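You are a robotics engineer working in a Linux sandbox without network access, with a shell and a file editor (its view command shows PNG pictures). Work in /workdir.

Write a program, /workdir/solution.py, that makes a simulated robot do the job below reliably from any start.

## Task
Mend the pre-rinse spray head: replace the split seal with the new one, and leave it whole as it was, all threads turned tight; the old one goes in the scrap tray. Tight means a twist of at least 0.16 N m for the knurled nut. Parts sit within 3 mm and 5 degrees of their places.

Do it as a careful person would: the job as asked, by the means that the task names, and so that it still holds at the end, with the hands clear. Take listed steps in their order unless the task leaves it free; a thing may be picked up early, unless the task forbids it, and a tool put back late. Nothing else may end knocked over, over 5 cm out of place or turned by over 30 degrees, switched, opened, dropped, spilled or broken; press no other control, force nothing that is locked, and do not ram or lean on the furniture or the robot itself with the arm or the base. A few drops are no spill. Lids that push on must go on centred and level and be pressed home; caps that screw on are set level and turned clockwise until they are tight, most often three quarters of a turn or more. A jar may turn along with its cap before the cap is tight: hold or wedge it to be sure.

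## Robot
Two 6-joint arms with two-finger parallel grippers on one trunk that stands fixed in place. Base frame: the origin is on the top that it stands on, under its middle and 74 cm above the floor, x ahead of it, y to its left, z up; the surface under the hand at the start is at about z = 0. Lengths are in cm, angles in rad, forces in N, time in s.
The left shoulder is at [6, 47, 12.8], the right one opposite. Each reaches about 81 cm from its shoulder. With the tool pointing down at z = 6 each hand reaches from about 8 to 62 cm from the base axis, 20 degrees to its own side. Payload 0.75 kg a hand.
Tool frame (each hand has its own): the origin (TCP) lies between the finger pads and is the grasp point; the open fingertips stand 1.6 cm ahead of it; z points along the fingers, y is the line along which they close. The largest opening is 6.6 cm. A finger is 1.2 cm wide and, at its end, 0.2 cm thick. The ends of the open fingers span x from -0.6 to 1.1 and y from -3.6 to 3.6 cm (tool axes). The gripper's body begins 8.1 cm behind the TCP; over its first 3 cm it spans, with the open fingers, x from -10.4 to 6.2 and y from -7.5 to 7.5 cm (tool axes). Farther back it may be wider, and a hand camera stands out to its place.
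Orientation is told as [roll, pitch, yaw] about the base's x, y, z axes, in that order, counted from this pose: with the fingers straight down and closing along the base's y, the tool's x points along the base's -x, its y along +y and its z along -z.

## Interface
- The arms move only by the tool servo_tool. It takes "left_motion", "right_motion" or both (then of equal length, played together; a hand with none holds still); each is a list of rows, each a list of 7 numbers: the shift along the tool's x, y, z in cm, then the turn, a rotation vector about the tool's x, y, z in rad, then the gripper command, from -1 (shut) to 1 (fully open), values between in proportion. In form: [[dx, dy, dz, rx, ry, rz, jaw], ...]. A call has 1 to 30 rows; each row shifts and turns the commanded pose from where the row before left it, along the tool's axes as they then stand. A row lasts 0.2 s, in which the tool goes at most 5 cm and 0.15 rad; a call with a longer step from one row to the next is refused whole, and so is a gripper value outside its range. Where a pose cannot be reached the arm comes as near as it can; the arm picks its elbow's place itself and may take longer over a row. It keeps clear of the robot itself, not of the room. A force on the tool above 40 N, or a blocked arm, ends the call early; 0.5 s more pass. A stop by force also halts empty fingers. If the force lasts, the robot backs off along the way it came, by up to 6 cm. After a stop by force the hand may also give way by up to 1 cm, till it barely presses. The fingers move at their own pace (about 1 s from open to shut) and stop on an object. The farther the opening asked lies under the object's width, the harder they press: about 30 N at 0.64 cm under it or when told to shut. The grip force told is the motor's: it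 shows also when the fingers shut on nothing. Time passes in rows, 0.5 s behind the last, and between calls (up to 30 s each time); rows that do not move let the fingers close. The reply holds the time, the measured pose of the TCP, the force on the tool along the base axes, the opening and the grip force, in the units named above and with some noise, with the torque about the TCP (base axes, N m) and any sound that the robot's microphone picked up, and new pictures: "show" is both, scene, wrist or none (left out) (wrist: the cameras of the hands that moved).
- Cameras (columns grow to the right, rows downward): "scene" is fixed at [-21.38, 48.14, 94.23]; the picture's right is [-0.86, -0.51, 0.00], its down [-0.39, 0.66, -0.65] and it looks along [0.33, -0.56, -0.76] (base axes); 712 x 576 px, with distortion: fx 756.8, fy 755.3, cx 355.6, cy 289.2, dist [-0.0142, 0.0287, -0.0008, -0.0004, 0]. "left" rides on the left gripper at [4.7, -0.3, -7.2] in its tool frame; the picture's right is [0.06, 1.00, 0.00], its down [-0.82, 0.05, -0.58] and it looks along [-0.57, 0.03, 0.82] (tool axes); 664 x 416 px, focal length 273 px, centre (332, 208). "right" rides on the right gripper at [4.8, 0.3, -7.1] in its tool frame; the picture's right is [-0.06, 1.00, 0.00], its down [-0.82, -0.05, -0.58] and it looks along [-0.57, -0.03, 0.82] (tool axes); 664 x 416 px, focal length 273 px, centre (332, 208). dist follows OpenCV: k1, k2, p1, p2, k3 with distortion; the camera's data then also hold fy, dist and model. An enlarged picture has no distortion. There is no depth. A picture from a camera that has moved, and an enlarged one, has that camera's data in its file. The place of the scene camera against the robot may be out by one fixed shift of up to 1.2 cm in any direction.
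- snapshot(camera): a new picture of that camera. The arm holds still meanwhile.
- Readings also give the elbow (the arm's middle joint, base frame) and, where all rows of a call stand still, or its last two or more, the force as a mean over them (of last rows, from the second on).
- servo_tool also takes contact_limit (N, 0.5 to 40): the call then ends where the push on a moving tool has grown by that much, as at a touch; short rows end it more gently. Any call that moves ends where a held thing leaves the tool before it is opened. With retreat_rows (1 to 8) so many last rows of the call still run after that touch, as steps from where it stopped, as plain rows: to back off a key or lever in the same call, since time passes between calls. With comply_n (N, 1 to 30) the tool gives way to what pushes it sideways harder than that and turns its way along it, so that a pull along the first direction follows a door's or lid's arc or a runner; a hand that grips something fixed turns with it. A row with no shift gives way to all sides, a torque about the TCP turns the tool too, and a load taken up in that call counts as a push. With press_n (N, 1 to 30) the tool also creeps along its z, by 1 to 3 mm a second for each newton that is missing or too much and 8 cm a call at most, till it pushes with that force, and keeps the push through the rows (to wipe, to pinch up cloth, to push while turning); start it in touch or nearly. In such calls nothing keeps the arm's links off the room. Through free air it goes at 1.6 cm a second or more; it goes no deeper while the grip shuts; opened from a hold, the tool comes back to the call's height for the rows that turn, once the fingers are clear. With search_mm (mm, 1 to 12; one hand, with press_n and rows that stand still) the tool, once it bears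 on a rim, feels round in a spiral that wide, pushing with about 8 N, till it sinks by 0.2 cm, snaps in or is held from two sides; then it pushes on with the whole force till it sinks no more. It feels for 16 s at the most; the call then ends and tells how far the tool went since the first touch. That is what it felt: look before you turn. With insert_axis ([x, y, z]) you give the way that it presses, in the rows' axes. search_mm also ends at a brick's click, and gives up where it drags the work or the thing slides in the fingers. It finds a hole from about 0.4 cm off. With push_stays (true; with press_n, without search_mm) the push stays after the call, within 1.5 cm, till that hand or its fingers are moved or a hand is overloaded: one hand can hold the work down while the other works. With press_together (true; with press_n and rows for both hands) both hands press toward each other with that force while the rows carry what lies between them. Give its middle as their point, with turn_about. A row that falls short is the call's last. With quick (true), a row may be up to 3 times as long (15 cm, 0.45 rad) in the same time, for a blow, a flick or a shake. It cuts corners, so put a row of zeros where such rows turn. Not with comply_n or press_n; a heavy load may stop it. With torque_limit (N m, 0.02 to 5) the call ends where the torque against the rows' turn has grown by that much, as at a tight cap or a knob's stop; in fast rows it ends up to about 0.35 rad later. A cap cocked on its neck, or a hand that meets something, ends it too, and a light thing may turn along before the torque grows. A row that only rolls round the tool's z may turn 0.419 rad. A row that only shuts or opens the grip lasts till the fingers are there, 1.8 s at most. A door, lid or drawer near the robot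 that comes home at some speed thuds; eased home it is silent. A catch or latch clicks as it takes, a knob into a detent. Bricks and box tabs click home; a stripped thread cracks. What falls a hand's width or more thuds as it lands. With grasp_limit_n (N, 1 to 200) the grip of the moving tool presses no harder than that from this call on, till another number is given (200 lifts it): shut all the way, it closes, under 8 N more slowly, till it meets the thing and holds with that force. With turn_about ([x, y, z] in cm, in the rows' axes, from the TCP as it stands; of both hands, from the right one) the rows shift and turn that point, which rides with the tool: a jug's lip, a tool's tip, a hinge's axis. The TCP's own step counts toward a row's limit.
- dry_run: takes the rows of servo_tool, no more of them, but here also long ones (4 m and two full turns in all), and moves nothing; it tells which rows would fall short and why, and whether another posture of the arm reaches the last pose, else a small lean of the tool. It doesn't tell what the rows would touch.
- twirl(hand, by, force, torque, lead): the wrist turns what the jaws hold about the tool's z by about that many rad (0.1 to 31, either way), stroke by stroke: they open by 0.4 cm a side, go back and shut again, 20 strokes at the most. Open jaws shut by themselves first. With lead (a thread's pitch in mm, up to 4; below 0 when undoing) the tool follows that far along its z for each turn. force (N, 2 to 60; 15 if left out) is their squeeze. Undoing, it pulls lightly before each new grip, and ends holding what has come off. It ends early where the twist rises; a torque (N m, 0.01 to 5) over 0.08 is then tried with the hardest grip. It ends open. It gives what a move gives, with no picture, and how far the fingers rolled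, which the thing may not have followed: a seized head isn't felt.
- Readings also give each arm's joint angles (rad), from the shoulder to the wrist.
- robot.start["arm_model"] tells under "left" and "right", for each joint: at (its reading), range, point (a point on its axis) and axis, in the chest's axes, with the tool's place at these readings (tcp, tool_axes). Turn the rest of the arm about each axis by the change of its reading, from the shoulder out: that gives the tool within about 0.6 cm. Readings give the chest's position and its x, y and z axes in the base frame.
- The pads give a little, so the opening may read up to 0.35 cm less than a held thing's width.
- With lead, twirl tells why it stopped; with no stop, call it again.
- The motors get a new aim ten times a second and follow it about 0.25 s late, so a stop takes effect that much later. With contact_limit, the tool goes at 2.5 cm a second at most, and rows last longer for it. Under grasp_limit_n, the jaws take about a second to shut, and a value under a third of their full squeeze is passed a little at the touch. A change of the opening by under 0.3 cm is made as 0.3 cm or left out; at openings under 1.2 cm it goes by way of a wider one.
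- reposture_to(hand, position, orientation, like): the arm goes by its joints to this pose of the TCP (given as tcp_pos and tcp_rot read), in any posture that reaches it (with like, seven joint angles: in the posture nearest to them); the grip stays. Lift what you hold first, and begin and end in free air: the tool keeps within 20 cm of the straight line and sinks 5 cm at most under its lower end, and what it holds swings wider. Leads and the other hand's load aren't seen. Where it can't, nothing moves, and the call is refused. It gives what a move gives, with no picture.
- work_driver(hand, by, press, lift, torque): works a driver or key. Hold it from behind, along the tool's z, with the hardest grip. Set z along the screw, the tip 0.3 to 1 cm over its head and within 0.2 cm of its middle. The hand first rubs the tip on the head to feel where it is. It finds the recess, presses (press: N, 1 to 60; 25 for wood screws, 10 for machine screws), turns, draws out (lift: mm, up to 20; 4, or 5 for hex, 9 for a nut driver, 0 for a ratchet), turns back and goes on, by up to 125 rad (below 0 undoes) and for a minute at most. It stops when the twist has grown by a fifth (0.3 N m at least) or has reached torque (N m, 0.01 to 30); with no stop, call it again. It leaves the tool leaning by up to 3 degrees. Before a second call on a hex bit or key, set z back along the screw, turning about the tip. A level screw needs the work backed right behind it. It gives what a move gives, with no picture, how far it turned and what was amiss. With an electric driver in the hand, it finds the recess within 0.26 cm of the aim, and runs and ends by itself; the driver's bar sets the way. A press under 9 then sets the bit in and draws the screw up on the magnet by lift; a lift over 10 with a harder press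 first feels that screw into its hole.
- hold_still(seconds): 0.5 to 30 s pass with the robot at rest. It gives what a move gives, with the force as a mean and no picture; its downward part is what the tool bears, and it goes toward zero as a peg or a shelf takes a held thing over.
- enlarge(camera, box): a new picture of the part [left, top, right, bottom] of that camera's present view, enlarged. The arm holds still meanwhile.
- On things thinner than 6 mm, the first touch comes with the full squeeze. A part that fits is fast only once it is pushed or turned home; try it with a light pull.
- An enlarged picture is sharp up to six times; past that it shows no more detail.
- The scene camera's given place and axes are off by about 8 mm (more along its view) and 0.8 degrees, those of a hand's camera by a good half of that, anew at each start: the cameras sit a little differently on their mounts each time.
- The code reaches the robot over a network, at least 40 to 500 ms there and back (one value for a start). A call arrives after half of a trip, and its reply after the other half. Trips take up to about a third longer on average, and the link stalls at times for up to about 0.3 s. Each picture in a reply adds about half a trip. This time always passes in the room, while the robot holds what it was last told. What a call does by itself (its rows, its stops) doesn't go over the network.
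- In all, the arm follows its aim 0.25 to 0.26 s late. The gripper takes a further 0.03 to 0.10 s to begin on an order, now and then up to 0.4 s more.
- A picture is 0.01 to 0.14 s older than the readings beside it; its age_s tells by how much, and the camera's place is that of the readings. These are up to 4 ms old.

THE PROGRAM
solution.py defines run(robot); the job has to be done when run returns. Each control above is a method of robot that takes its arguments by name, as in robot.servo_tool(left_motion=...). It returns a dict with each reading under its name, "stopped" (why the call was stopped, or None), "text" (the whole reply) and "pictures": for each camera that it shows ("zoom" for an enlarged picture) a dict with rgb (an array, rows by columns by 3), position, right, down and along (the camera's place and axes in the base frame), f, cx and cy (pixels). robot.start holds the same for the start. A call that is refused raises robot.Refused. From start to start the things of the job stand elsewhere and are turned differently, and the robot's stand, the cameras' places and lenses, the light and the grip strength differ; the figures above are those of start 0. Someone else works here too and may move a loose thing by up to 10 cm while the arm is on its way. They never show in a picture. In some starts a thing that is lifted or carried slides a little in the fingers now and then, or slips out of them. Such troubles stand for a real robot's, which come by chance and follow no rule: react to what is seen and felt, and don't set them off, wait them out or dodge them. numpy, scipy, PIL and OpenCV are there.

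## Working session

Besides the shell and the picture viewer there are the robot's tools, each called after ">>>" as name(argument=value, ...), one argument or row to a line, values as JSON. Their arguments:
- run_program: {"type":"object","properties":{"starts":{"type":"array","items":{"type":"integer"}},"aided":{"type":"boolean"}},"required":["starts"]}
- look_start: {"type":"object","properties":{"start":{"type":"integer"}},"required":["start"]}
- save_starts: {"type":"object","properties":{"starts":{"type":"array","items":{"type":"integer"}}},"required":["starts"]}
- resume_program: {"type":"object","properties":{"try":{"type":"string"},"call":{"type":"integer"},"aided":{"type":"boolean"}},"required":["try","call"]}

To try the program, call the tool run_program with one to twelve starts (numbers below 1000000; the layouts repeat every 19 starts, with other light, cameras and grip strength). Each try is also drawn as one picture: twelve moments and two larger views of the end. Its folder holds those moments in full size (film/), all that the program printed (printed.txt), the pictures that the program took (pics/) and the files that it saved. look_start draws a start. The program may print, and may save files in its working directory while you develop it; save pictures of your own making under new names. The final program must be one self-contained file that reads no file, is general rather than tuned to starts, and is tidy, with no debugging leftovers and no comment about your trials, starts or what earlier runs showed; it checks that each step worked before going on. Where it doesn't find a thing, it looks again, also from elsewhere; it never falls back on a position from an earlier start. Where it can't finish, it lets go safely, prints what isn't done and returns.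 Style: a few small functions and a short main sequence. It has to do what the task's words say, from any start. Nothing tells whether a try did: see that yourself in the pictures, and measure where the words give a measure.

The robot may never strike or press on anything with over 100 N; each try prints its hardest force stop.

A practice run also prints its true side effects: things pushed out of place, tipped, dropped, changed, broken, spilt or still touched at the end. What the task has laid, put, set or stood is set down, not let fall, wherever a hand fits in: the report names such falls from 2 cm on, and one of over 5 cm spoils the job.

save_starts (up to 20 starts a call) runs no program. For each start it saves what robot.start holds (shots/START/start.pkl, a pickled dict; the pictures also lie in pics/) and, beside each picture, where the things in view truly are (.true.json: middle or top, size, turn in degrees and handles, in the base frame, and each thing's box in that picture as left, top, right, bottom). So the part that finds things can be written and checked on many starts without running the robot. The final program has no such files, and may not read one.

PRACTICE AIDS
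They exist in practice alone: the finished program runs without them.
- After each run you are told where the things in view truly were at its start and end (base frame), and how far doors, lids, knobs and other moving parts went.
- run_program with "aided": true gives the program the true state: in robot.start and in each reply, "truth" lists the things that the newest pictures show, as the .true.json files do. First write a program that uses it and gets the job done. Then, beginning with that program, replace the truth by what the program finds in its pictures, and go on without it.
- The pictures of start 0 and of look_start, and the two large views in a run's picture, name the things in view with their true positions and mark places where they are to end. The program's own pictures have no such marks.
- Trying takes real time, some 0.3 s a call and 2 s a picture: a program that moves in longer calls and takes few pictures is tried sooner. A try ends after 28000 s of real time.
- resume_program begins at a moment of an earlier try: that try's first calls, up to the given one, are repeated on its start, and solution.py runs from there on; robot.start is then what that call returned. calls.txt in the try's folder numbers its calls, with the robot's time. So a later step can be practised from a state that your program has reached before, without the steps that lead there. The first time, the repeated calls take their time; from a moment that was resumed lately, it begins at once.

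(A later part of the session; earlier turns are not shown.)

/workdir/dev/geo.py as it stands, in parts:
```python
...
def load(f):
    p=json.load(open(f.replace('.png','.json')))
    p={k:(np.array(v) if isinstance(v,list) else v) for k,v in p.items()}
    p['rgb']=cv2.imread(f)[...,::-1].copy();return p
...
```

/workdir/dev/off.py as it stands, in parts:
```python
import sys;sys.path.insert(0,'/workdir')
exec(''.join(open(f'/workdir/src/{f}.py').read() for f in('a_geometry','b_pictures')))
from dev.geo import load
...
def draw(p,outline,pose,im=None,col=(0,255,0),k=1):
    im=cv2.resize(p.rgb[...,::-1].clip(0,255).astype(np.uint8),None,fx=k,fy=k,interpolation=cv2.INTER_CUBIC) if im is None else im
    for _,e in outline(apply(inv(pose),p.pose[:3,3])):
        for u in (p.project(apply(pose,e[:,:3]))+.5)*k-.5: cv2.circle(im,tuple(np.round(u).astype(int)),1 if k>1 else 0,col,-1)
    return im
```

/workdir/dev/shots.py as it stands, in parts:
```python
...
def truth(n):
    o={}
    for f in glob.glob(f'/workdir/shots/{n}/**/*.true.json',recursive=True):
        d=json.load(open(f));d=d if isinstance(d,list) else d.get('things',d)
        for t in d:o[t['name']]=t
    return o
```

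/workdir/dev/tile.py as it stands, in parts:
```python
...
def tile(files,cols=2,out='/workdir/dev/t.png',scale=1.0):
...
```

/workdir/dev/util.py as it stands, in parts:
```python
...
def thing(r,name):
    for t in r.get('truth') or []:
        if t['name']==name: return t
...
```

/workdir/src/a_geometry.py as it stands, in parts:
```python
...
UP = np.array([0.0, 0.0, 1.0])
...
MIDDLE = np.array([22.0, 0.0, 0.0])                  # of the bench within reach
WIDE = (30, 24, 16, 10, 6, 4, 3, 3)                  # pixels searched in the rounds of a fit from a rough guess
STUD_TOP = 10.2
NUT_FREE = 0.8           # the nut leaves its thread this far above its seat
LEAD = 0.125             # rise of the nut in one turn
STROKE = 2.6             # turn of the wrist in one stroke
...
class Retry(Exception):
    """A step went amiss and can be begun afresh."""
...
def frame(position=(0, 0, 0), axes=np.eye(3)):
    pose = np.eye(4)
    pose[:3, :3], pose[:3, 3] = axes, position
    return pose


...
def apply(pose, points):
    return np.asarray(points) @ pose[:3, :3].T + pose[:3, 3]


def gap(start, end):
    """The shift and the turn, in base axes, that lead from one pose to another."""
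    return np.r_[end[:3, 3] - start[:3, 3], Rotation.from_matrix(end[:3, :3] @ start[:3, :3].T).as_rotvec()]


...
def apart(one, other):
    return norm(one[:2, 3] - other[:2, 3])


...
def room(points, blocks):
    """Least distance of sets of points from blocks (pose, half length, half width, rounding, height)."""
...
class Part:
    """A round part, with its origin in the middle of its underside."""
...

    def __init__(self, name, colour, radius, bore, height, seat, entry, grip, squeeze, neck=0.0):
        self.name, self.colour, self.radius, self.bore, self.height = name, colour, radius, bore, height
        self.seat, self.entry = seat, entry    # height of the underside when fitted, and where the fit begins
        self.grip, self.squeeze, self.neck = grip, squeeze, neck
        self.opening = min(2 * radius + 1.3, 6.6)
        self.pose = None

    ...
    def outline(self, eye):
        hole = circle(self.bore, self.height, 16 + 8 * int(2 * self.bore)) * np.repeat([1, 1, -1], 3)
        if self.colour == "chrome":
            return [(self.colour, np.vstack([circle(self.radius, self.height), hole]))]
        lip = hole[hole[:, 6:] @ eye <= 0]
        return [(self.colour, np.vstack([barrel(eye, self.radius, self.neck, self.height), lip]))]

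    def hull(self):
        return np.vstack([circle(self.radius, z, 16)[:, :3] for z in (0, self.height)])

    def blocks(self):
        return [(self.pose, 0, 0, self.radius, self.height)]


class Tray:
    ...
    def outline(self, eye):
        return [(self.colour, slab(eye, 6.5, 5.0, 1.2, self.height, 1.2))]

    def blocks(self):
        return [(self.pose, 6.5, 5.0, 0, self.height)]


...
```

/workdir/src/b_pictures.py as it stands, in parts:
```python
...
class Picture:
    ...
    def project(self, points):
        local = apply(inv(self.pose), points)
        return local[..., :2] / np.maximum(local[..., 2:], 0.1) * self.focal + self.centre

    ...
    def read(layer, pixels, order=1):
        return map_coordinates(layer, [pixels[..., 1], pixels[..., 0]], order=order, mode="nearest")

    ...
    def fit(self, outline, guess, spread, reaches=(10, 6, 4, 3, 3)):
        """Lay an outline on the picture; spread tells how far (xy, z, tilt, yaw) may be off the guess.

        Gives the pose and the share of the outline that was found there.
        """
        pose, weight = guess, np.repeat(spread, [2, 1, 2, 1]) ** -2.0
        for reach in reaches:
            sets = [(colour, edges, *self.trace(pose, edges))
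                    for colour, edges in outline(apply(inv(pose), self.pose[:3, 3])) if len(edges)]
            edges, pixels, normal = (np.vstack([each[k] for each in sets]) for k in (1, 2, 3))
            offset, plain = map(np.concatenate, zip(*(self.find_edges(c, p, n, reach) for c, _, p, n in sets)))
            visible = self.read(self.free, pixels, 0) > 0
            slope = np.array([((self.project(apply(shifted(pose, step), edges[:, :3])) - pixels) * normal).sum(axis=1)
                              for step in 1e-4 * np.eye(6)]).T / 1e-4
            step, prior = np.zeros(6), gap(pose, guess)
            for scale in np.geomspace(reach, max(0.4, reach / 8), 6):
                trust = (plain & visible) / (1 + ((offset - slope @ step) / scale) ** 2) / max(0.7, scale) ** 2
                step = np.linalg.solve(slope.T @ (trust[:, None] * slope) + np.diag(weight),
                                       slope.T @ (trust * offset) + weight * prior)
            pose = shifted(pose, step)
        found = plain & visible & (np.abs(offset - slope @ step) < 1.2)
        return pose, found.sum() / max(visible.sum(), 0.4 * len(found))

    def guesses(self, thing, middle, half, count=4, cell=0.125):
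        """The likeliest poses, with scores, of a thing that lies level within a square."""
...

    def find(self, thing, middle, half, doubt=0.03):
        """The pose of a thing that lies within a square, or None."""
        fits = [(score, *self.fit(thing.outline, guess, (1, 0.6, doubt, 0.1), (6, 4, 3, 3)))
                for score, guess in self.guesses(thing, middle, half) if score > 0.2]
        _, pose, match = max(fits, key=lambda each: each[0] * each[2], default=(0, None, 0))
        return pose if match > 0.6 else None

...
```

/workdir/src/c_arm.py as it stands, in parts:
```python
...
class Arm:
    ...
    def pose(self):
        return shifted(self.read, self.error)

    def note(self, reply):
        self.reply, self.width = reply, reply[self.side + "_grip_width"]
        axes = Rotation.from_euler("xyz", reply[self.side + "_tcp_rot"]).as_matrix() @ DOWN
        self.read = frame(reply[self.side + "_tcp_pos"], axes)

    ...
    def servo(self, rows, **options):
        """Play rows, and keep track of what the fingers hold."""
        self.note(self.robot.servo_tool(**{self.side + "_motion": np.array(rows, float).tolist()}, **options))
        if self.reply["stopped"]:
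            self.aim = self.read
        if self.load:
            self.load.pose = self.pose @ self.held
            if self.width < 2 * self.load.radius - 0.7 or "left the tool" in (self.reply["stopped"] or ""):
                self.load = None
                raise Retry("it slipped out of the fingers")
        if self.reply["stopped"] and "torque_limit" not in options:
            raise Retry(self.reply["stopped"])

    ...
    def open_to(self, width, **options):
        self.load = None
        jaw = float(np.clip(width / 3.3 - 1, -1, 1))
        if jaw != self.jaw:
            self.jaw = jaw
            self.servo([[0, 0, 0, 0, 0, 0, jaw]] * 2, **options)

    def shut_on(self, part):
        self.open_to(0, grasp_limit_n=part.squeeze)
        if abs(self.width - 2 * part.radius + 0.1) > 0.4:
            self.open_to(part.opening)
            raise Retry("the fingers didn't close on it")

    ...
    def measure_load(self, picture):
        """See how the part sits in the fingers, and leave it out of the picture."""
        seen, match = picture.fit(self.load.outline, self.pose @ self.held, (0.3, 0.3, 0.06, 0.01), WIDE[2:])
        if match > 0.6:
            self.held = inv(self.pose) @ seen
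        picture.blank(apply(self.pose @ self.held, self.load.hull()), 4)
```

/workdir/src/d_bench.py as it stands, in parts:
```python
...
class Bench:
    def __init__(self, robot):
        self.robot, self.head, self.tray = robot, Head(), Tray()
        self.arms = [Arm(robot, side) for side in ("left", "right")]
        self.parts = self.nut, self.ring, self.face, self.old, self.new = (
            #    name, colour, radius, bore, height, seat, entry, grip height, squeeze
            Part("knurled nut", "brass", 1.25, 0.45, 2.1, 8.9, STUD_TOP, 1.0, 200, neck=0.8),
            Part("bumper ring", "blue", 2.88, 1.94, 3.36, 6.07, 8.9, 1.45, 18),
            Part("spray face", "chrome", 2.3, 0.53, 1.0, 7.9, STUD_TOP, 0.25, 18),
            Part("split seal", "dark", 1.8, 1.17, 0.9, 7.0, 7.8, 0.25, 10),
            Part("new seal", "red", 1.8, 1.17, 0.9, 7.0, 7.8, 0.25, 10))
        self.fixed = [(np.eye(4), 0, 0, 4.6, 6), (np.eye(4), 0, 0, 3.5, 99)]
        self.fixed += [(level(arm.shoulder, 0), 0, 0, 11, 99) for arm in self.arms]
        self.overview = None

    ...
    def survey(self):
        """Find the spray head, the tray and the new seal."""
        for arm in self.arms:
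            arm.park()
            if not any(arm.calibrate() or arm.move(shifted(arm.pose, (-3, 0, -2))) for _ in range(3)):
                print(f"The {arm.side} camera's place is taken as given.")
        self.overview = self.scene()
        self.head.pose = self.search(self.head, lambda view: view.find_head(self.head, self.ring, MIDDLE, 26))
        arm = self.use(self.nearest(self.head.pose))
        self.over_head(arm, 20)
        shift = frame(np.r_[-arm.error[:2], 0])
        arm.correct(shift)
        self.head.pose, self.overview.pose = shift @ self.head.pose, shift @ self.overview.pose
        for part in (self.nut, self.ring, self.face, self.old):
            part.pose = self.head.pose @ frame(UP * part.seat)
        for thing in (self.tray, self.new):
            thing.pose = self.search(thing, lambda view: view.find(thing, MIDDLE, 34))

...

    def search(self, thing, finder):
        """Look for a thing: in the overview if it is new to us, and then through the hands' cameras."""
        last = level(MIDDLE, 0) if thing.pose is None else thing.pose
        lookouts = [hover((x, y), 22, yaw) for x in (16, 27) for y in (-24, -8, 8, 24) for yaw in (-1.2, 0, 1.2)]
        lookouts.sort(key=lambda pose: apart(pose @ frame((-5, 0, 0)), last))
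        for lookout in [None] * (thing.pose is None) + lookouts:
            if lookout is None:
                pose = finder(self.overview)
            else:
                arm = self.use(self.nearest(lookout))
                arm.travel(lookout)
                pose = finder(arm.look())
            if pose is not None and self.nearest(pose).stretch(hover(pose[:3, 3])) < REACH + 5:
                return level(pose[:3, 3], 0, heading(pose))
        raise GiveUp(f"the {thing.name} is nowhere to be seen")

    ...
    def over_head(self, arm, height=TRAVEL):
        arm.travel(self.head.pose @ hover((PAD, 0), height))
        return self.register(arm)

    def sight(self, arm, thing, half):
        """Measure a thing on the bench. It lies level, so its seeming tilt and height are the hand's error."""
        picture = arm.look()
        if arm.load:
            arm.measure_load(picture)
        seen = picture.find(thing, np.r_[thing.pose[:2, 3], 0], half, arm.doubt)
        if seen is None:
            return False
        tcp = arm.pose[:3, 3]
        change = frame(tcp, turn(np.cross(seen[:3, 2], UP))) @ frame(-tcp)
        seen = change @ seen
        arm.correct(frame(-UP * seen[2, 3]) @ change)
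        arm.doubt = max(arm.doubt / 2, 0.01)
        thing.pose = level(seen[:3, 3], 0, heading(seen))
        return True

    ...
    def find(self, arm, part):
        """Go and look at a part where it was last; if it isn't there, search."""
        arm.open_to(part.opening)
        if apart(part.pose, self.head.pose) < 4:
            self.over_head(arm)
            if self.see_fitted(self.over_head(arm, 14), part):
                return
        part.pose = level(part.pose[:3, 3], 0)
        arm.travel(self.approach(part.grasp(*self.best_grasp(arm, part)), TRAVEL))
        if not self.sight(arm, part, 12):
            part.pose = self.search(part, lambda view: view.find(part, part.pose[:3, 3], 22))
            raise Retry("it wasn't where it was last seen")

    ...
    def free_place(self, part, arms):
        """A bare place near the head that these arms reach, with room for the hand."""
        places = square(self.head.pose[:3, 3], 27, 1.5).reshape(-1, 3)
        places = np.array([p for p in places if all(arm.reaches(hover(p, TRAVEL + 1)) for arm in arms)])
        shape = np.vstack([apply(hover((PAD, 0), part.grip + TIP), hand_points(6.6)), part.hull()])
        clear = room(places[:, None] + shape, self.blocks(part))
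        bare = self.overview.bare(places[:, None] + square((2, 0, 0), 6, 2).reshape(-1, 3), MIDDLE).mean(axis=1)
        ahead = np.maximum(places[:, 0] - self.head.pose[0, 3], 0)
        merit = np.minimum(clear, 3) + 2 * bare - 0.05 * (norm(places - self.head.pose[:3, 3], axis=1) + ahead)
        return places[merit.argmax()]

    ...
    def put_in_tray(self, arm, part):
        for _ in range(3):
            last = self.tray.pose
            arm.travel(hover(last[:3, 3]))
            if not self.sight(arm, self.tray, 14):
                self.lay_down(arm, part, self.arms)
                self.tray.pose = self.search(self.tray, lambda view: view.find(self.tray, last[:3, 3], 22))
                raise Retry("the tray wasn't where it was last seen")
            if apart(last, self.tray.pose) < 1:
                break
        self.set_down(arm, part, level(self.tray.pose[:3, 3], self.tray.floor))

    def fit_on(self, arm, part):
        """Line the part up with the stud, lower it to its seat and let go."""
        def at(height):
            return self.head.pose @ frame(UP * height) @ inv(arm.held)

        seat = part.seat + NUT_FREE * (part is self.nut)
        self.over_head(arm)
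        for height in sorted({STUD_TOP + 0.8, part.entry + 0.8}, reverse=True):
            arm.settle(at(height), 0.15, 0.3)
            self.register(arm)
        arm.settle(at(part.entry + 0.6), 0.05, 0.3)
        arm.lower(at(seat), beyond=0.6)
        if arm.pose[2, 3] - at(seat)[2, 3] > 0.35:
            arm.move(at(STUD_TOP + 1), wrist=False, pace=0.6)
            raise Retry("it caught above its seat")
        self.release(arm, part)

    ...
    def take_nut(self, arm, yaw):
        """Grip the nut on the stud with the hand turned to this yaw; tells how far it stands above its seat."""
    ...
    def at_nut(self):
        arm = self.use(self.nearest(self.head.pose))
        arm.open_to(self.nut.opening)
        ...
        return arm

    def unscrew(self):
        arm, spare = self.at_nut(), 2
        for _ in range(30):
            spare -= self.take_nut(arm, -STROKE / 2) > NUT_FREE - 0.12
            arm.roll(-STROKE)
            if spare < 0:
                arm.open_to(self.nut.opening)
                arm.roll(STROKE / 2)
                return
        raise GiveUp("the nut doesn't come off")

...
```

```bash
cd /workdir; sed -n '303,314p' runs/017_start7/calls.txt | cut -c1-230; grep -n "" runs/017_start7/printed.txt | sed -n '40,62p' | grep reg | tail -2
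```

```text
303 351.6 s servo_tool
304 353.6 s servo_tool
305 355.0 s servo_tool
306 356.1 s servo_tool
307 357.1 s servo_tool
308 358.6 s servo_tool
309 360.7 s servo_tool
310 362.0 s servo_tool
311 362.8 s servo_tool
312 363.5 s servo_tool
313 364.3 s servo_tool
314 365.1 s servo_tool
57:   reg 1.0 err [ 0.07 -0.01  0.14  1.19  0.27  0.81] z 14.2
58:   reg 1.0 err [ 0.12 -0.04  0.13  1.15  0.38  0.76] z 9.9
```

```bash
cd /workdir; cat > dev/x1.py <<'E'
def run(robot):
    h='left'
    def go(rows,tag,**o):
        r=robot.servo_tool(left_motion=rows,show='wrist',**o)
        t=[(t['centre'],t['size'],t['tilt']) for t in r.get('truth') or [] if t['name']=='split seal']
        print(tag,r['clock'],r[h+'_tcp_pos'],'w',r[h+'_grip_width'],r[h+'_grasp_force'],r[h+'_force'],t,r['stopped'],[l for l in r['text'].split('\n') if not l.startswith(('left','right','chest','clock'))][:2])
    go([[0,0,0,0,0,0,-1]]*2,'shut',grasp_limit_n=200)
    go([[0,0,-.6,0,0,0,-1]]*3,'up')
    for k in range(12): go([[0,0,-.4,0,0,0,-1]],'up')
    go([[0,0,0,0,0,0,-1]]*10,'wait')
E
dev/mk dev/x1.py
```

```text
942 solution.py
```

>>> resume_program(
  try="017_start7",
  call=303,
  aided=true,
)

```text
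start 7: the program ran to its end; ended at 366 s after 15 calls; force stops 0; side effects: spray old seal is still touched; picture: runs/018_start7/film.png
truly, at the start (base frame, cm): new seal middle [10.6, -21.4, 0.5], turned -161.0 degrees; spray face middle [22.5, 2.0, 8.4], turned -90.0 degrees; bumper ring middle [22.5, 2.0, 7.7], turned -90.0 degrees; knurled nut middle [22.5, 2.0, 9.9], turned -90.0 degrees; spray scrap top [14.6, 22.5, 0.4], turned -87.0 degrees; leaflet middle [57.9, -2.9, 13.3], turned -96.0 degrees; scrap tray middle [14.6, 22.5, 1.3], turned -87.0 degrees
truly, at the end (base frame, cm): new seal middle [10.6, -21.4, 0.5], turned -161.0 degrees; spray face middle [31.5, 13.8, 0.5], turned -90.0 degrees; bumper ring middle [1.7, 15.6, 1.7], turned -89.0 degrees; knurled nut middle [25.4, 16.7, 1.1], turned -31.0 degrees; split seal middle [22.6, 2.2, 11.8], turned -92.0 degrees; scrap tray middle [14.6, 22.5, 1.3], turned -87.0 degrees; leaflet middle [57.9, -2.9, 13.3], turned -96.0 degrees; tap spares box middle [61.5, -44.0, 5.0], turned -95.0 degrees
shut 352.8 [22.57, 1.7, 8.54] w 3.48 31.6 [-1.0, -0.4, 5.7] [([22.5, 2.1, 7.5], [3.6, 3.6, 0.9], 1)] None []
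up 354.0 [22.55, 1.77, 9.15] w 3.5 31.9 [-1.7, 4.2, -3.8] [([22.5, 2.2, 8.1], [3.6, 3.6, 0.9], 2)] None []
up 354.8 [22.52, 2.03, 9.34] w 3.5 31.5 [-3.9, 8.7, -4.8] [([22.4, 2.4, 8.3], [3.6, 3.6, 0.9], 2)] None []
up 355.6 [22.52, 1.99, 9.65] w 3.5 31.5 [-2.7, 7.2, -6.0] [([22.4, 2.4, 8.6], [3.6, 3.6, 0.9], 3)] None []
up 356.3 [22.54, 1.93, 10.08] w 3.5 32.1 [-3.1, 8.0, -5.4] [([22.5, 2.4, 9.0], [3.6, 3.6, 0.9], 3)] None []
up 357.1 [22.55, 1.97, 10.23] w 3.5 31.8 [-2.0, 5.7, -5.3] [([22.5, 2.4, 9.2], [3.6, 3.6, 0.9], 3)] None []
up 357.9 [22.58, 1.91, 10.68] w 3.5 32.1 [-3.0, 6.6, -6.3] [([22.5, 2.3, 9.6], [3.6, 3.6, 0.9], 3)] None []
up 358.7 [22.57, 1.92, 10.98] w 3.5 32.0 [-2.9, 6.6, -5.3] [([22.5, 2.3, 9.9], [3.6, 3.6, 0.9], 3)] None []
up 359.5 [22.57, 1.99, 11.14] w 3.5 32.1 [-1.2, 3.5, -6.6] [([22.5, 2.4, 10.1], [3.6, 3.6, 0.9], 3)] None []
up 360.3 [22.57, 1.93, 11.53] w 2.89 32.5 [-1.4, 3.4, -6.5] [([22.5, 2.4, 10.4], [3.6, 3.6, 0.9], 3)] None []
up 361.0 [22.59, 1.82, 11.85] w 1.75 32.0 [-1.1, 2.3, -8.3] [([22.5, 2.3, 10.6], [3.6, 3.6, 0.9], 1)] None []
up 361.8 [22.57, 1.83, 12.19] w 1.75 32.2 [-1.5, 3.4, -7.1] [([22.5, 2.3, 10.9], [3.6, 3.6, 0.9], 1)] None []
up 362.6 [22.6, 1.78, 12.62] w 1.75 31.8 [-1.5, 3.5, -7.0] [([22.5, 2.2, 11.4], [3.6, 3.6, 0.9], 1)] None []
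up 363.4 [22.59, 1.81, 12.94] w 1.75 31.9 [-2.3, 2.8, -7.6] [([22.5, 2.3, 11.7], [3.6, 3.6, 0.9], 1)] None []
wait 366.0 [22.62, 1.75, 13.11] w 1.75 32.1 [-0.4, 1.4, -6.4] [([22.6, 2.2, 11.8], [3.6, 3.6, 0.9], 1)] None []
```

```bash
cd /workdir; sed -i "s/go(\[\[0,0,0,0,0,0,-1\]\]\*2,'shut',grasp_limit_n=200)/J=3.25\/3.3-1;go([[0,0,0,0,0,0,J]]*2,'shut',grasp_limit_n=200)/; s/0,0,0,-1\]/0,0,0,J]/g; s/go(\[\[0,0,-.6,0,0,0,J\]\]\*3/go([[0,0,-.6,0,0,0,J]]*5/; s/range(12)/range(8)/" dev/x1.py; cat >> dev/x1.py <<'E'
    go([[0,2,-2,0,0,0,J]]*2+[[0,-2,2,0,0,0,J]]*2,'shake')
    for w in (3.0,2.7,2.3,3.0):
        J=w/3.3-1;go([[0,0,0,0,0,0,J]]*4,'to %.1f'%w)
E
dev/mk dev/x1.py; cd runs/018_start7/pics; ls *.png | tr '\n' ' '; python3 - <<E
import sys;sys.path.insert(0,'/workdir')
from dev.tile import tile
import cv2,glob
fs=sorted(glob.glob('*left.png'))[-7:-3]
tile([cv2.resize(cv2.imread(f)[60:280,210:450],None,fx=1.3,fy=1.3,interpolation=cv2.INTER_CUBIC) for f in fs],4)
E
```

```text
945 solution.py
345_left.png 346_left.png 347_left.png 348_left.png 349_left.png 350_left.png 351_left.png 352_left.png 353_left.png 354_left.png 355_left.png 356_left.png 357_left.png 358_left.png 360_left.png 
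```

View /workdir/dev/t.png

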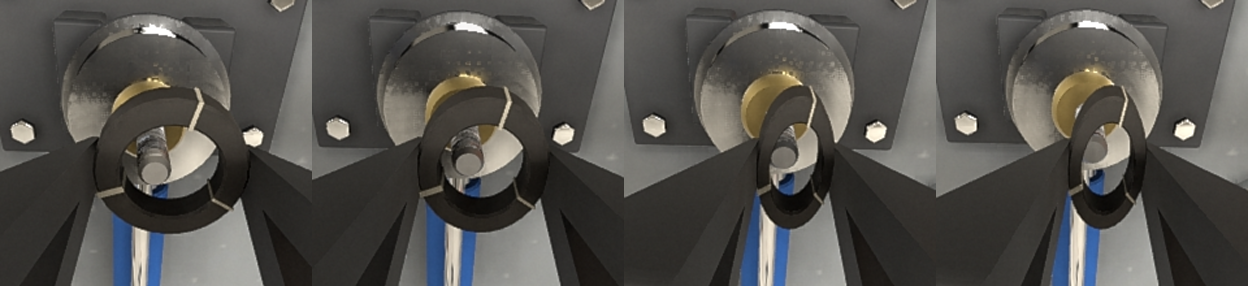

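>>> resume_program(
  try="017_start7",
  call=303,
  aided=true,
)

```text
start 7: the program ran to its end; ended at 371 s after 16 calls; force stops 0; side effects: none; picture: runs/019_start7/film.png
truly, at the start (base frame, cm): new seal middle [10.6, -21.4, 0.5], turned -161.0 degrees; spray face middle [22.5, 2.0, 8.4], turned -90.0 degrees; bumper ring middle [22.5, 2.0, 7.7], turned -90.0 degrees; knurled nut middle [22.5, 2.0, 9.9], turned -90.0 degrees; spray scrap top [14.6, 22.5, 0.4], turned -87.0 degrees; leaflet middle [57.9, -2.9, 13.3], turned -96.0 degrees; scrap tray middle [14.6, 22.5, 1.3], turned -87.0 degrees
truly, at the end (base frame, cm): new seal middle [10.6, -21.4, 0.5], turned -161.0 degrees; spray face middle [31.5, 13.8, 0.5], turned -90.0 degrees; bumper ring middle [1.7, 15.6, 1.7], turned -89.0 degrees; knurled nut middle [25.4, 16.7, 1.1], turned -31.0 degrees; split seal middle [22.4, 1.9, 7.8], turned -95.0 degrees; spray scrap top [14.6, 22.5, 0.4], turned -87.0 degrees; scrap tray middle [14.6, 22.5, 1.3], turned -87.0 degrees; leaflet middle [57.9, -2.9, 13.3], turned -96.0 degrees; tap spares box middle [61.5, -44.0, 5.0], turned -95.0 degrees
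shut 352.8 [22.57, 1.7, 8.54] w 3.53 11.9 [-0.9, -0.7, 5.8] [([22.5, 2.1, 7.5], [3.6, 3.6, 0.9], 1)] None []
up 354.4 [22.5, 1.89, 10.08] w 3.53 12.2 [-2.6, 7.3, -4.6] [([22.4, 2.3, 9.0], [3.6, 3.6, 0.9], 2)] None []
up 355.2 [22.55, 1.93, 10.3] w 3.53 12.5 [-2.7, 6.2, -5.4] [([22.5, 2.4, 9.3], [3.6, 3.6, 0.9], 3)] None []
up 355.9 [22.58, 1.86, 10.72] w 3.53 11.9 [-3.2, 5.4, -6.5] [([22.5, 2.3, 9.7], [3.6, 3.6, 0.9], 3)] None []
up 356.7 [22.59, 1.87, 11.05] w 3.53 12.4 [-3.3, 5.7, -5.7] [([22.5, 2.3, 10.0], [3.6, 3.6, 0.9], 3)] None []
up 357.5 [22.61, 1.85, 11.28] w 3.53 12.7 [-2.1, 4.8, -7.0] [([22.5, 2.3, 10.2], [3.6, 3.6, 0.9], 3)] None []
up 358.3 [22.57, 1.88, 11.53] w 3.31 1.8 [-2.0, 4.8, -6.7] [([22.5, 2.3, 10.4], [3.6, 3.6, 0.9], 3)] None []
up 359.5 [22.61, 1.85, 11.96] w 3.17 1.1 [-0.4, -2.2, 0.5] [([22.5, 2.3, 10.7], [3.6, 3.6, 0.9], 3)] stopped in row 1 (left hand): the held thing left the tool; the commanded pose is now the measured one ['stopped in row 1 (left hand): the held thing left the tool; the commanded pose is now the measured one']
up 360.3 [22.57, 1.92, 11.97] w 3.17 1.2 [0.1, 3.1, -2.2] [([22.5, 2.4, 10.7], [3.6, 3.6, 0.9], 4)] None []
up 361.1 [22.56, 1.95, 12.23] w 3.17 1.0 [-4.1, 11.0, -5.3] [([22.5, 2.4, 11.0], [3.6, 3.6, 0.9], 4)] None []
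wait 363.6 [22.56, 1.94, 12.32] w 3.17 1.0 [-1.8, 5.2, -4.6] [([22.5, 2.4, 11.1], [3.6, 3.6, 0.9], 4)] None []
shake 365.0 [22.52, 2.25, 12.97] w 3.17 1.4 [-5.0, 14.8, -2.6] [([22.4, 2.7, 11.7], [3.6, 3.6, 0.9], 3)] None []
to 3.0 366.6 [22.58, 1.99, 12.93] w 2.94 2.6 [-5.7, 16.2, -4.9] [([22.5, 2.5, 11.5], [3.6, 3.6, 0.9], 3)] None []
to 2.7 368.0 [22.59, 1.96, 12.95] w 2.74 2.9 [-4.1, 13.1, 0.3] [([22.5, 2.4, 11.4], [3.6, 3.6, 0.9], 3)] None []
to 2.3 369.5 [22.58, 1.94, 12.97] w 2.32 0.1 [2.3, -7.3, 2.6] [([22.4, 1.7, 7.9], [3.6, 3.6, 0.9], 15)] stopped in row 3 (left hand): the held thing left the tool; the commanded pose is now the measured one ['stopped in row 3 (left hand): the held thing left the tool; the commanded pose is now the measured one']
to 3.0 371.1 [22.58, 1.95, 12.95] w 3.0 0.1 [2.4, -6.4, 2.1] [([22.4, 1.9, 7.8], [3.6, 3.6, 0.9], 11)] None []
```

```bash
cd /workdir; python3 - <<'E'
def sub(p,*pairs):
    s=open(p).read()
    for a,b in pairs:
        assert s.count(a)==1,(p,a,s.count(a))
        s=s.replace(a,b)
    open(p,'w').write(s)
open('/workdir/dev/ed.py','w').write('''def sub(p,*pairs):
    p='/workdir/src/'+p+'.py';s=open(p).read()
    for a,b in pairs:
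        assert s.count(a)==1,(p,a,s.count(a))
        s=s.replace(a,b)
    open(p,'w').write(s)
def cut(p,start,end,new):
    p='/workdir/src/'+p+'.py';s=open(p).read()
    a=s.index(start);b=s.index(end,a+1) if end else len(s)
    open(p,'w').write(s[:a]+new+s[b:])
''')
from dev.ed import *
sub('a_geometry',
('NUT_FREE = 0.8 ','NUT_FREE = 0.7 '),
('grip, squeeze, neck=0.0):','grip, squeeze, neck=0.0, soft=False):'),
('''self.grip, self.squeeze, self.neck = grip, squeeze, neck
''','''self.grip, self.squeeze, self.neck, self.soft = grip, squeeze, neck, soft
        self.least = 1.2 if soft else 2 * radius - 0.5    # narrowest opening with the part between the fingers
'''),
('''    def hull(self):''','''    def squashed(self, width):
        """The outline of the part between fingers that stand this far apart."""
        scale = np.tile([1, min(width / (2 * self.radius) + 0.015, 1) if self.soft else 1, 1], 3)
        return lambda eye: [(colour, edges * scale) for colour, edges in self.outline(eye)]

    def hull(self):'''))
sub('b_pictures',
('pose, weight = guess, np.repeat(spread, [2, 1, 2, 1]) ** -2.0','pose, weight = guess, np.repeat([*spread, BLUR], [2, 1, 2, 1, 1]) ** -2.0'),
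('''for step in 1e-4 * np.eye(6)]).T / 1e-4
            step, prior = np.zeros(6), gap(pose, guess)''','''for step in 1e-4 * np.eye(6)]).T / 1e-4
            slope = np.c_[slope, np.ones(len(slope))]
            step, prior = np.zeros(7), np.r_[gap(pose, guess), 0]'''),
('(1, 0.6, doubt, 0.1), (6, 4, 3, 3)))\n                for score, guess in self.guesses(thing, middle, half) if score > 0.2]',
 '(1, 0.15 + 10 * doubt, doubt, 0.1), (6, 4, 3, 3)))\n                for score, guess in self.guesses(thing, middle, half) if score > 0.3 and possible(guess)]'),
('def find(self, thing, middle, half, doubt=0.03):','def find(self, thing, middle, half, possible, doubt=0.03):'))
sub('a_geometry',('STUD_TOP = 10.2\n','BLUR = 0.15                                          # pixels by which all edges may seem to lie out or in\nSTUD_TOP = 10.2\n'))
sub('c_arm',
('''            if self.width < 2 * self.load.radius - 0.7 or "left the tool" in (self.reply["stopped"] or ""):
''','''            if self.width < self.load.least:
'''),
('''        if abs(self.width - 2 * part.radius + 0.1) > 0.4:
            self.open_to(part.opening)
            raise Retry("the fingers didn't close on it")''','''        if not part.least < self.width < 2 * part.radius + 0.3:
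            self.open_to(part.opening)
            raise Retry("the fingers didn't close on it")'''),
('picture.fit(self.load.outline, self.pose','picture.fit(self.load.squashed(self.width), self.pose'),
('''        if self.reply["stopped"]:
            self.aim = self.read
        if self.load:
''','''        stopped = self.reply["stopped"]
        if stopped:
            self.aim = self.read
        if stopped and self.load:
            self.note(self.robot.hold_still(seconds=1))
        if self.load:
'''),
('''        if self.reply["stopped"] and "torque_limit" not in options:
            raise Retry(self.reply["stopped"])''','''        if stopped and "torque_limit" not in options and "left the tool" not in stopped:
            raise Retry(stopped)'''))
sub('d_bench',
('0.25, 10),\n            Part("new seal", "red", 1.8, 1.17, 0.9, 7.0, 7.8, 0.25, 10))','0.2, 200, soft=True),\n            Part("new seal", "red", 1.8, 1.17, 0.9, 7.0, 7.8, 0.2, 200, soft=True))'),
('''        self.over_head(arm, 20)
''','''        self.over_head(arm, 20)
        self.over_head(arm)
'''),
('lambda view: view.find(thing, MIDDLE, 34))','lambda view: self.spot(view, thing, MIDDLE, 34))'),
('''    def search(self, thing, finder):''','''    def spot(self, picture, thing, middle, half, doubt=0.03):
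        """Find a loose thing in a picture, in a place where it can lie."""
        solid = self.fixed + self.head.blocks()[1:4]
        return picture.find(thing, np.r_[middle[:2], 0], half, lambda pose: room(pose[None, :3, 3], solid) > 0.7, doubt)

    def search(self, thing, finder):'''),
('picture.find(thing, np.r_[thing.pose[:2, 3], 0], half, arm.doubt)','self.spot(picture, thing, thing.pose[:3, 3], half, arm.doubt)'),
('view.find(part, part.pose[:3, 3], 22)','self.spot(view, part, part.pose[:3, 3], 22)'),
('view.find(self.tray, last[:3, 3], 22)','self.spot(view, self.tray, last[:3, 3], 22)'),
('''        if apart(part.pose, self.head.pose) < 4:
''','''        if apart(part.pose, self.head.pose) < 4 and part.pose[2, 3] > 5:
'''),
('ahead = np.maximum(places[:, 0] - self.head.pose[0, 3], 0)','ahead = np.abs(places[:, 0] - MIDDLE[0])'),
('seat = part.seat + NUT_FREE * (part is self.nut)\n','seat = part.entry if part.soft else part.seat + NUT_FREE * (part is self.nut)\n'),
('''        arm, spare = self.at_nut(), 2
        for _ in range(30):
            spare -= self.take_nut(arm, -STROKE / 2) > NUT_FREE - 0.12''','''        arm, spare = self.at_nut(), 3
        for _ in range(30):
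            spare -= self.take_nut(arm, -STROKE / 2) > NUT_FREE - 0.17'''))
E
dev/mk
```

```text
949 solution.py
```

>>> run_program(
  starts=[7,18],
  aided=true,
)

```text
start 7: the program ran to its end; ended at 412 s after 393 calls; force stops 5, the hardest at 40 N; side effects: none; picture: runs/020_start7/film.png
truly, at the start (base frame, cm): new seal middle [10.6, -21.4, 0.5], turned -161.0 degrees; spray face middle [22.5, 2.0, 8.4], turned -90.0 degrees; bumper ring middle [22.5, 2.0, 7.7], turned -90.0 degrees; knurled nut middle [22.5, 2.0, 9.9], turned -90.0 degrees; spray scrap top [14.6, 22.5, 0.4], turned -87.0 degrees; leaflet middle [57.9, -2.9, 13.3], turned -96.0 degrees; scrap tray middle [14.6, 22.5, 1.3], turned -87.0 degrees
truly, at the end (base frame, cm): new seal middle [10.6, -21.4, 0.5], turned -161.0 degrees; spray face middle [22.5, 2.0, 8.4], turned -90.0 degrees; bumper ring middle [22.5, 2.0, 7.7], turned -90.0 degrees; knurled nut middle [22.5, 2.0, 10.7], turned -165.0 degrees; spray scrap top [14.6, 22.5, 0.4], turned -87.0 degrees; scrap tray middle [14.6, 22.5, 1.3], turned -87.0 degrees; tap spares box middle [61.5, -44.0, 5.0], turned -95.0 degrees
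ed in row 2 (left hand): the force on the tool passed its limit at 40 N (the readings are from after the stop); the commanded pose is now the measured one.
  lay_down left knurled nut [277 304s]
   place [25.35 16.61  0.  ]
The knurled nut: it slipped out of the fingers.
  find left knurled nut [278 307s]
   reg 1.0 err [ 0.04 -0.03  0.12  1.1   0.28  0.88] z 16.1
   reg 1.0 err [ 0.04 -0.02  0.12  1.21  0.32  0.82] z 14.4
   fitted knurled nut True 0.77 [-0.04 -0.01  0.62 -0.46 -0.96  0.  ]
  pick left knurled nut [284 315s]
   reg 1.0 err [ 0.04 -0.04  0.12  1.29  0.33  0.98] z 17.6
   reg 1.0 err [ 0.04 -0.05  0.14  1.22  0.27  0.88] z 13.6
   lower False [ 0.02  0.02 -0.13] F [-2.1, 3.2, 1.3]
   shut 2.36 32.0
  lay_down left knurled nut [308 335s]
   place [25.35 16.61  0.  ]
The knurled nut: it slipped out of the fingers.
  find left knurled nut [309 336s]
   reg 1.0 err [ 0.02 -0.04  0.12  1.25  0.23  0.9 ] z 15.7
   reg 1.0 err [ 0.04 -0.02  0.16  1.29  0.23  0.81] z 13.9
   fitted knurled nut True 0.75 [-0.05 -0.04  0.62 -1.3  -1.04  0.  ]
  pick left knurled nut [314 344s]
   reg 1.0 err [0.01 0.01 0.11 1.19 0.25 0.89] z 17.9
   reg 1.0 err [ 0.05 -0.05  0.12  1.23  0.27  0.87] z 14.0
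   lower True [-0.05  0.24  2.07] F [-5.8, 14.0, -4.8]
The knurled nut: the fingers didn't close on it.
  find left knurled nut [328 356s]
   reg 1.0 err [ 0.02 -0.02  0.13  1.27  0.26  0.86] z 15.9
   reg 1.0 err [ 0.04 -0.03  0.11  1.07  0.31  0.78] z 14.3
   fitted knurled nut True 0.79 [-0.03 -0.    0.62 -0.91 -1.42  0.  ]
  pick left knurled nut [332 360s]
   reg 1.0 err [0.03 0.   0.13 1.13 0.24 0.96] z 17.6
   reg 1.0 err [ 0.04 -0.04  0.11  1.16  0.36  0.8 ] z 13.7
   lower False [ 0.05 -0.02  0.04] F [-0.9, 1.5, 2.2]
   shut 2.36 32.4
  lay_down left knurled nut [350 375s]
   place [25.35 16.61  0.  ]
The knurled nut: it slipped out of the fingers.
  find left knurled nut [351 376s]
   reg 1.0 err [ 0.04 -0.01  0.13  1.11  0.25  0.83] z 16.0
   reg 1.0 err [ 0.04 -0.03  0.12  1.25  0.33  0.82] z 13.9
   fitted knurled nut True 0.71 [-0.05  0.01  0.66  0.47 -1.27 -0.  ]
  pick left knurled nut [358 384s]
   reg 1.0 err [ 0.02 -0.01  0.14  1.22  0.21  0.85] z 17.8
   reg 1.0 err [ 0.04 -0.02  0.13  1.23  0.35  0.85] z 14.0
   lower False [-0.1   0.04 -0.02] F [-0.8, 1.6, 2.8]
   shut 2.36 31.5
  lay_down left knurled nut [375 399s]
   place [25.35 16.61  0.  ]
The knurled nut: it slipped out of the fingers.
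Not done: the knurled nut wouldn't go to its place.

start 18: the program ran to its end; ended at 483 s after 342 calls; force stops 0; side effects: none; picture: runs/020_start18/film.png
truly, at the start (base frame, cm): new seal middle [16.0, -20.8, 0.5], turned 78.0 degrees; spray face middle [22.5, -13.0, 8.4], turned -90.0 degrees; bumper ring middle [22.5, -13.0, 7.7], turned -90.0 degrees; knurled nut middle [22.5, -13.0, 9.9], turned -90.0 degrees; spray scrap top [20.6, 10.9, 0.4], turned -56.0 degrees; leaflet middle [62.2, -6.6, 13.3], turned -89.0 degrees
truly, at the end (base frame, cm): new seal middle [16.0, -20.8, 0.5], turned 78.0 degrees; spray face middle [22.5, -13.0, 8.4], turned -90.0 degrees; bumper ring middle [29.8, -26.6, 1.7], turned -89.0 degrees; knurled nut middle [22.2, -28.1, 1.1], turned 150.0 degrees; spray scrap top [20.6, 10.9, 0.4], turned -56.0 degrees; tap spares box middle [61.5, -59.0, 5.0], turned -95.0 degrees
0 err [-0.02  0.03  0.14 -0.8  -0.99  1.17] z 13.9
   fitted split seal False 0.3 [0. 0. 0. 0. 0. 0.]
   sight split seal False 0.2 [ 22.29 -12.84] err [-0.02  0.03  0.14 -0.8  -0.99  1.17] z 15.8 
The split seal: it wasn't where it was last seen.
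  find right split seal [250 326s]
   grasp [-1.04  0.  ]
   sight split seal False 0.31 [ 31.  -29.1] err [-0.02  0.03  0.14 -0.8  -0.99  1.17] z 16.0 
The split seal: it wasn't where it was last seen.
  find right split seal [259 341s]
   grasp [-0.26  0.  ]
   sight split seal False 0.27 [ 29.7  -26.01] err [-0.02  0.03  0.14 -0.8  -0.99  1.17] z 16.0 
The split seal: it wasn't where it was last seen.
  find right split seal [265 353s]
   sight split seal False 0.17 [ 29.9  -26.23] err [-0.02  0.03  0.14 -0.8  -0.99  1.17] z 16.2 
The split seal: it wasn't where it was last seen.
  find right split seal [273 368s]
   grasp [-0.26  0.  ]
   sight split seal False 0.16 [ 29.64 -26.  ] err [-0.02  0.03  0.14 -0.8  -0.99  1.17] z 15.9 
The split seal: it wasn't where it was last seen.
  find right split seal [277 375s]
   grasp [-1.04  0.  ]
   sight split seal False 0.17 [ 29.61 -26.5 ] err [-0.02  0.03  0.14 -0.8  -0.99  1.17] z 15.8 
The split seal: it wasn't where it was last seen.
  find right split seal [297 411s]
   grasp [-1.3  0. ]
   sight split seal False 0.22 [ 30.04 -28.97] err [-0.02  0.03  0.14 -0.8  -0.99  1.17] z 16.3 
The split seal: it wasn't where it was last seen.
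  find right split seal [301 417s]
   grasp [-1.04  0.  ]
   sight split seal False 0.19 [ 29.62 -26.49] err [-0.02  0.03  0.14 -0.8  -0.99  1.17] z 16.0 
The split seal: it wasn't where it was last seen.
  find right split seal [310 430s]
   grasp [-0.26  0.  ]
   sight split seal False 0.19 [ 29.66 -26.03] err [-0.02  0.03  0.14 -0.8  -0.99  1.17] z 16.3 
The split seal: it wasn't where it was last seen.
  find right split seal [319 446s]
   grasp [1.3 0. ]
   sight split seal False 0.25 [ 29.63 -25.94] err [-0.02  0.03  0.14 -0.8  -0.99  1.17] z 16.2 
The split seal: it wasn't where it was last seen.
  find right split seal [326 459s]
   sight split seal False 0.19 [ 29.88 -26.24] err [-0.02  0.03  0.14 -0.8  -0.99  1.17] z 15.9 
The split seal: it wasn't where it was last seen.
  find right split seal [332 468s]
   grasp [-1.04  0.  ]
   sight split seal False 0.17 [ 29.62 -26.46] err [-0.02  0.03  0.14 -0.8  -0.99  1.17] z 15.8 
The split seal: it wasn't where it was last seen.
Not done: the split seal wouldn't go to its place.
```

```bash
cd /workdir; dev/pr 7 230 | grep -v "   reg 1.0" | sed -n '4,14p'; dev/pr 18 200 | grep -v "   reg 1.0" | sed -n '4,32p'
```

```text
   reg 0.52 err [1.65 1.91 0.14 1.03 0.18 0.96] z 20.3
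survey [9 14s] [22.35  1.61] -1.1 tray [14.93 22.29] seal [ 10.38 -21.33]
(0.01 0.06) (0.04 -0.02) (0.08 -0.00) (0.08 -0.04) (0.17 0.01) (0.20 -0.02) (0.21 -0.04) (0.31 -0.04) (0.36 -0.04) (0.53 -0.06) (0.56 -0.06) (0.61 0.00) (0.55 -0.01) (0.69 -0.02)   find left knurled nut [123 156s]
   fitted knurled nut True 0.71 [-0.06 -0.02  0.66 -0.71 -0.87  0.  ]
  pick left knurled nut [128 160s]
   lower False [ 0.02  0.04 -0.26] F [-5.6, 11.3, -1.4]
   shut 2.39 31.7
  lay_down left knurled nut [143 174s]
   place [25.35 16.61  0.  ]
The knurled nut: it slipped out of the fingers.
  find left knurled nut [144 175s]
survey [9 12s] [ 22.29 -12.84] -0.3 tray [20.45 10.91] seal [ 15.79 -20.88]
(0.02 0.06) (-0.00 -0.02) (0.07 -0.01) (0.09 0.01) (0.13 -0.00) (0.17 -0.01) (0.22 -0.02) (0.28 0.05) (0.33 0.05) (0.40 -0.01) (0.44 0.02) (0.52 0.05) (0.61 0.00) (0.62 -0.01) (0.61 -0.02) (0.66 -0.03
   fitted knurled nut True 0.77 [-0.02 -0.06  0.63 -1.1  -0.76 -0.  ]
  pick right knurled nut [133 195s]
   lower False [-0.06 -0.04 -0.28] F [-3.9, -8.3, -1.3]
   shut 2.41 32.9
  lay_down right knurled nut [148 211s]
   place [ 22.29 -27.84   0.  ]
   held knurled nut 0.95 [0.11 0.02 2.38] [ 4.36 -1.24] w 2.41 bel [ 22.22 -28.1   14.7 ]  true [22.5, -28.4, 14.8] tilt 2
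   lower True [-0.1  -0.08 -0.13] F [-3.0, -3.8, 1.2]
  find right knurled nut [165 229s]
   sight knurled nut True 0.82 [ 22.07 -27.75] err [-0.06  0.04  0.64 -0.86 -0.58  1.23] z 16.3  true [22.2, -28.1, 1.1] tilt 0
  find right bumper ring [167 232s]
   fitted bumper ring True 0.97 [-0.04  0.   -0.05 -0.11 -0.47 -0.  ]
  pick right bumper ring [172 238s]
   lower False [ 0.04 -0.02 -0.01] F [-3.1, -8.3, 0.3]
   shut 5.75 16.0
  lay_down right bumper ring [202 267s]
   place [ 29.79 -26.34   0.  ]
   held bumper ring 1.0 [0.23 0.09 3.1 ] [ 2.55 -2.7 ] w 5.75 bel [ 29.78 -26.56  14.64]  true [30.0, -26.9, 14.6] tilt 2
   lower True [-0.1  -0.05 -0.08] F [-3.8, -5.2, 2.0]
  find right bumper ring [218 285s]
   sight bumper ring True 0.96 [ 29.51 -26.21] err [-0.04  0.07  0.1  -1.01  0.05  1.3 ] z 16.0  true [29.8, -26.6, 1.7] tilt 0
  find right spray face [220 288s]
   fitted spray face False 0.57 [0. 0. 0. 0. 0. 0.]
   sight spray face False 0.57 [ 22.29 -12.84] err [-0.01  0.04  0.11 -0.87 -1.02  1.15] z 16.0  true [22.5, -13.0, 8.4] tilt 0
The spray face: it wasn't where it was last seen.
  find right spray face [232 302s]
   grasp [-1.04  0.18]
```

```bash
cd /workdir; cat > dev/v1.py <<'E'
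from dev.off import *
import glob,json
def truthof(f):
    d=json.load(open(f.replace('.png','.true.json')));return {t['name']:t for t in d}
def reg(f,c):
    p=Picture(load(f));H=frame(c);head.pose=H
    s,m=max((p.fit(head.outline,g,(2,2,.06,.06),WIDE) for g in [H]+[g for _,g in p.guesses(head,H[:3,3],7,2)]),key=lambda e:e[1]);p.pose=H@inv(s)@p.pose;return p,m
def crop(p,im,P,k,half=75):
    u=(p.project(P)*k).astype(int);h=int(half*k);im=cv2.copyMakeBorder(im,h,h,h,h,0);return im[u[1]:u[1]+2*h,u[0]:u[0]+2*h]
E
ls runs/020_start18/pics | grep -v json | sed -n '40,52p' | tr '\n' ' '; ls runs/017_start7/pics | grep -v json | sed -n '38,62p' | tr '\n' ' '; ls runs/017_start7/pics | grep true | head -3
```

```text
263_right.png 266_right.png 270_right.png 273_right.png 275_right.png 278_right.png 282_right.png 284_right.png 286_right.png 289_right.png 291_right.png 293_right.png 297_right.png 250_left.png 252_left.png 255_left.png 258_left.png 278_left.png 292_left.png 295_left.png 298_left.png 302_left.png 305_left.png 317_left.png 331_left.png 334_left.png 337_left.png 338_left.png 340_left.png 354_left.png 356_left.png 357_left.png 360_left.png 374_left.png 377_left.png 380_left.png 382_left.png 384_left.png 
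```

```bash
cd /workdir; cat > dev/v2.py <<'E'
from dev.v1 import *
ims=[]
for f,c,part in [('020_start18/pics/263_right.png',(22.5,-13,0),face),('020_start18/pics/266_right.png',(22.5,-13,0),face),('017_start7/pics/295_left.png',(22.5,2,0),face),('017_start7/pics/298_left.png',(22.5,2,0),face),('017_start7/pics/337_left.png',(22.5,2,0),old),('017_start7/pics/340_left.png',(22.5,2,0),old)]:
    p,m=reg('/workdir/runs/'+f,c);P=frame(c)@frame(UP*part.seat)
    s,mm=p.fit(part.outline,P,(.1,.3,.03,.01));print(f,round(m,2),round(mm,2),gap(P,s)[:3],p.pose[2,3].round(1))
    ims.append(crop(p,draw(p,part.outline,P,k=3),apply(P,UP),3,70))
tile(ims,3)
E
python3 -m dev.v2
```

```text
020_start18/pics/263_right.png 1.0 0.57 [-0.07 -0.01  0.08] 21.3
020_start18/pics/266_right.png 1.0 0.57 [-0.05 -0.    0.09] 23.1
017_start7/pics/295_left.png 1.0 0.61 [-0.07 -0.02  0.12] 22.2
017_start7/pics/298_left.png 1.0 0.65 [-0.14 -0.01  0.16] 19.5
017_start7/pics/337_left.png 1.0 0.84 [ 0.    0.05 -0.22] 20.3
017_start7/pics/340_left.png 0.99 0.67 [ 0.01  0.05 -0.16] 16.0
```

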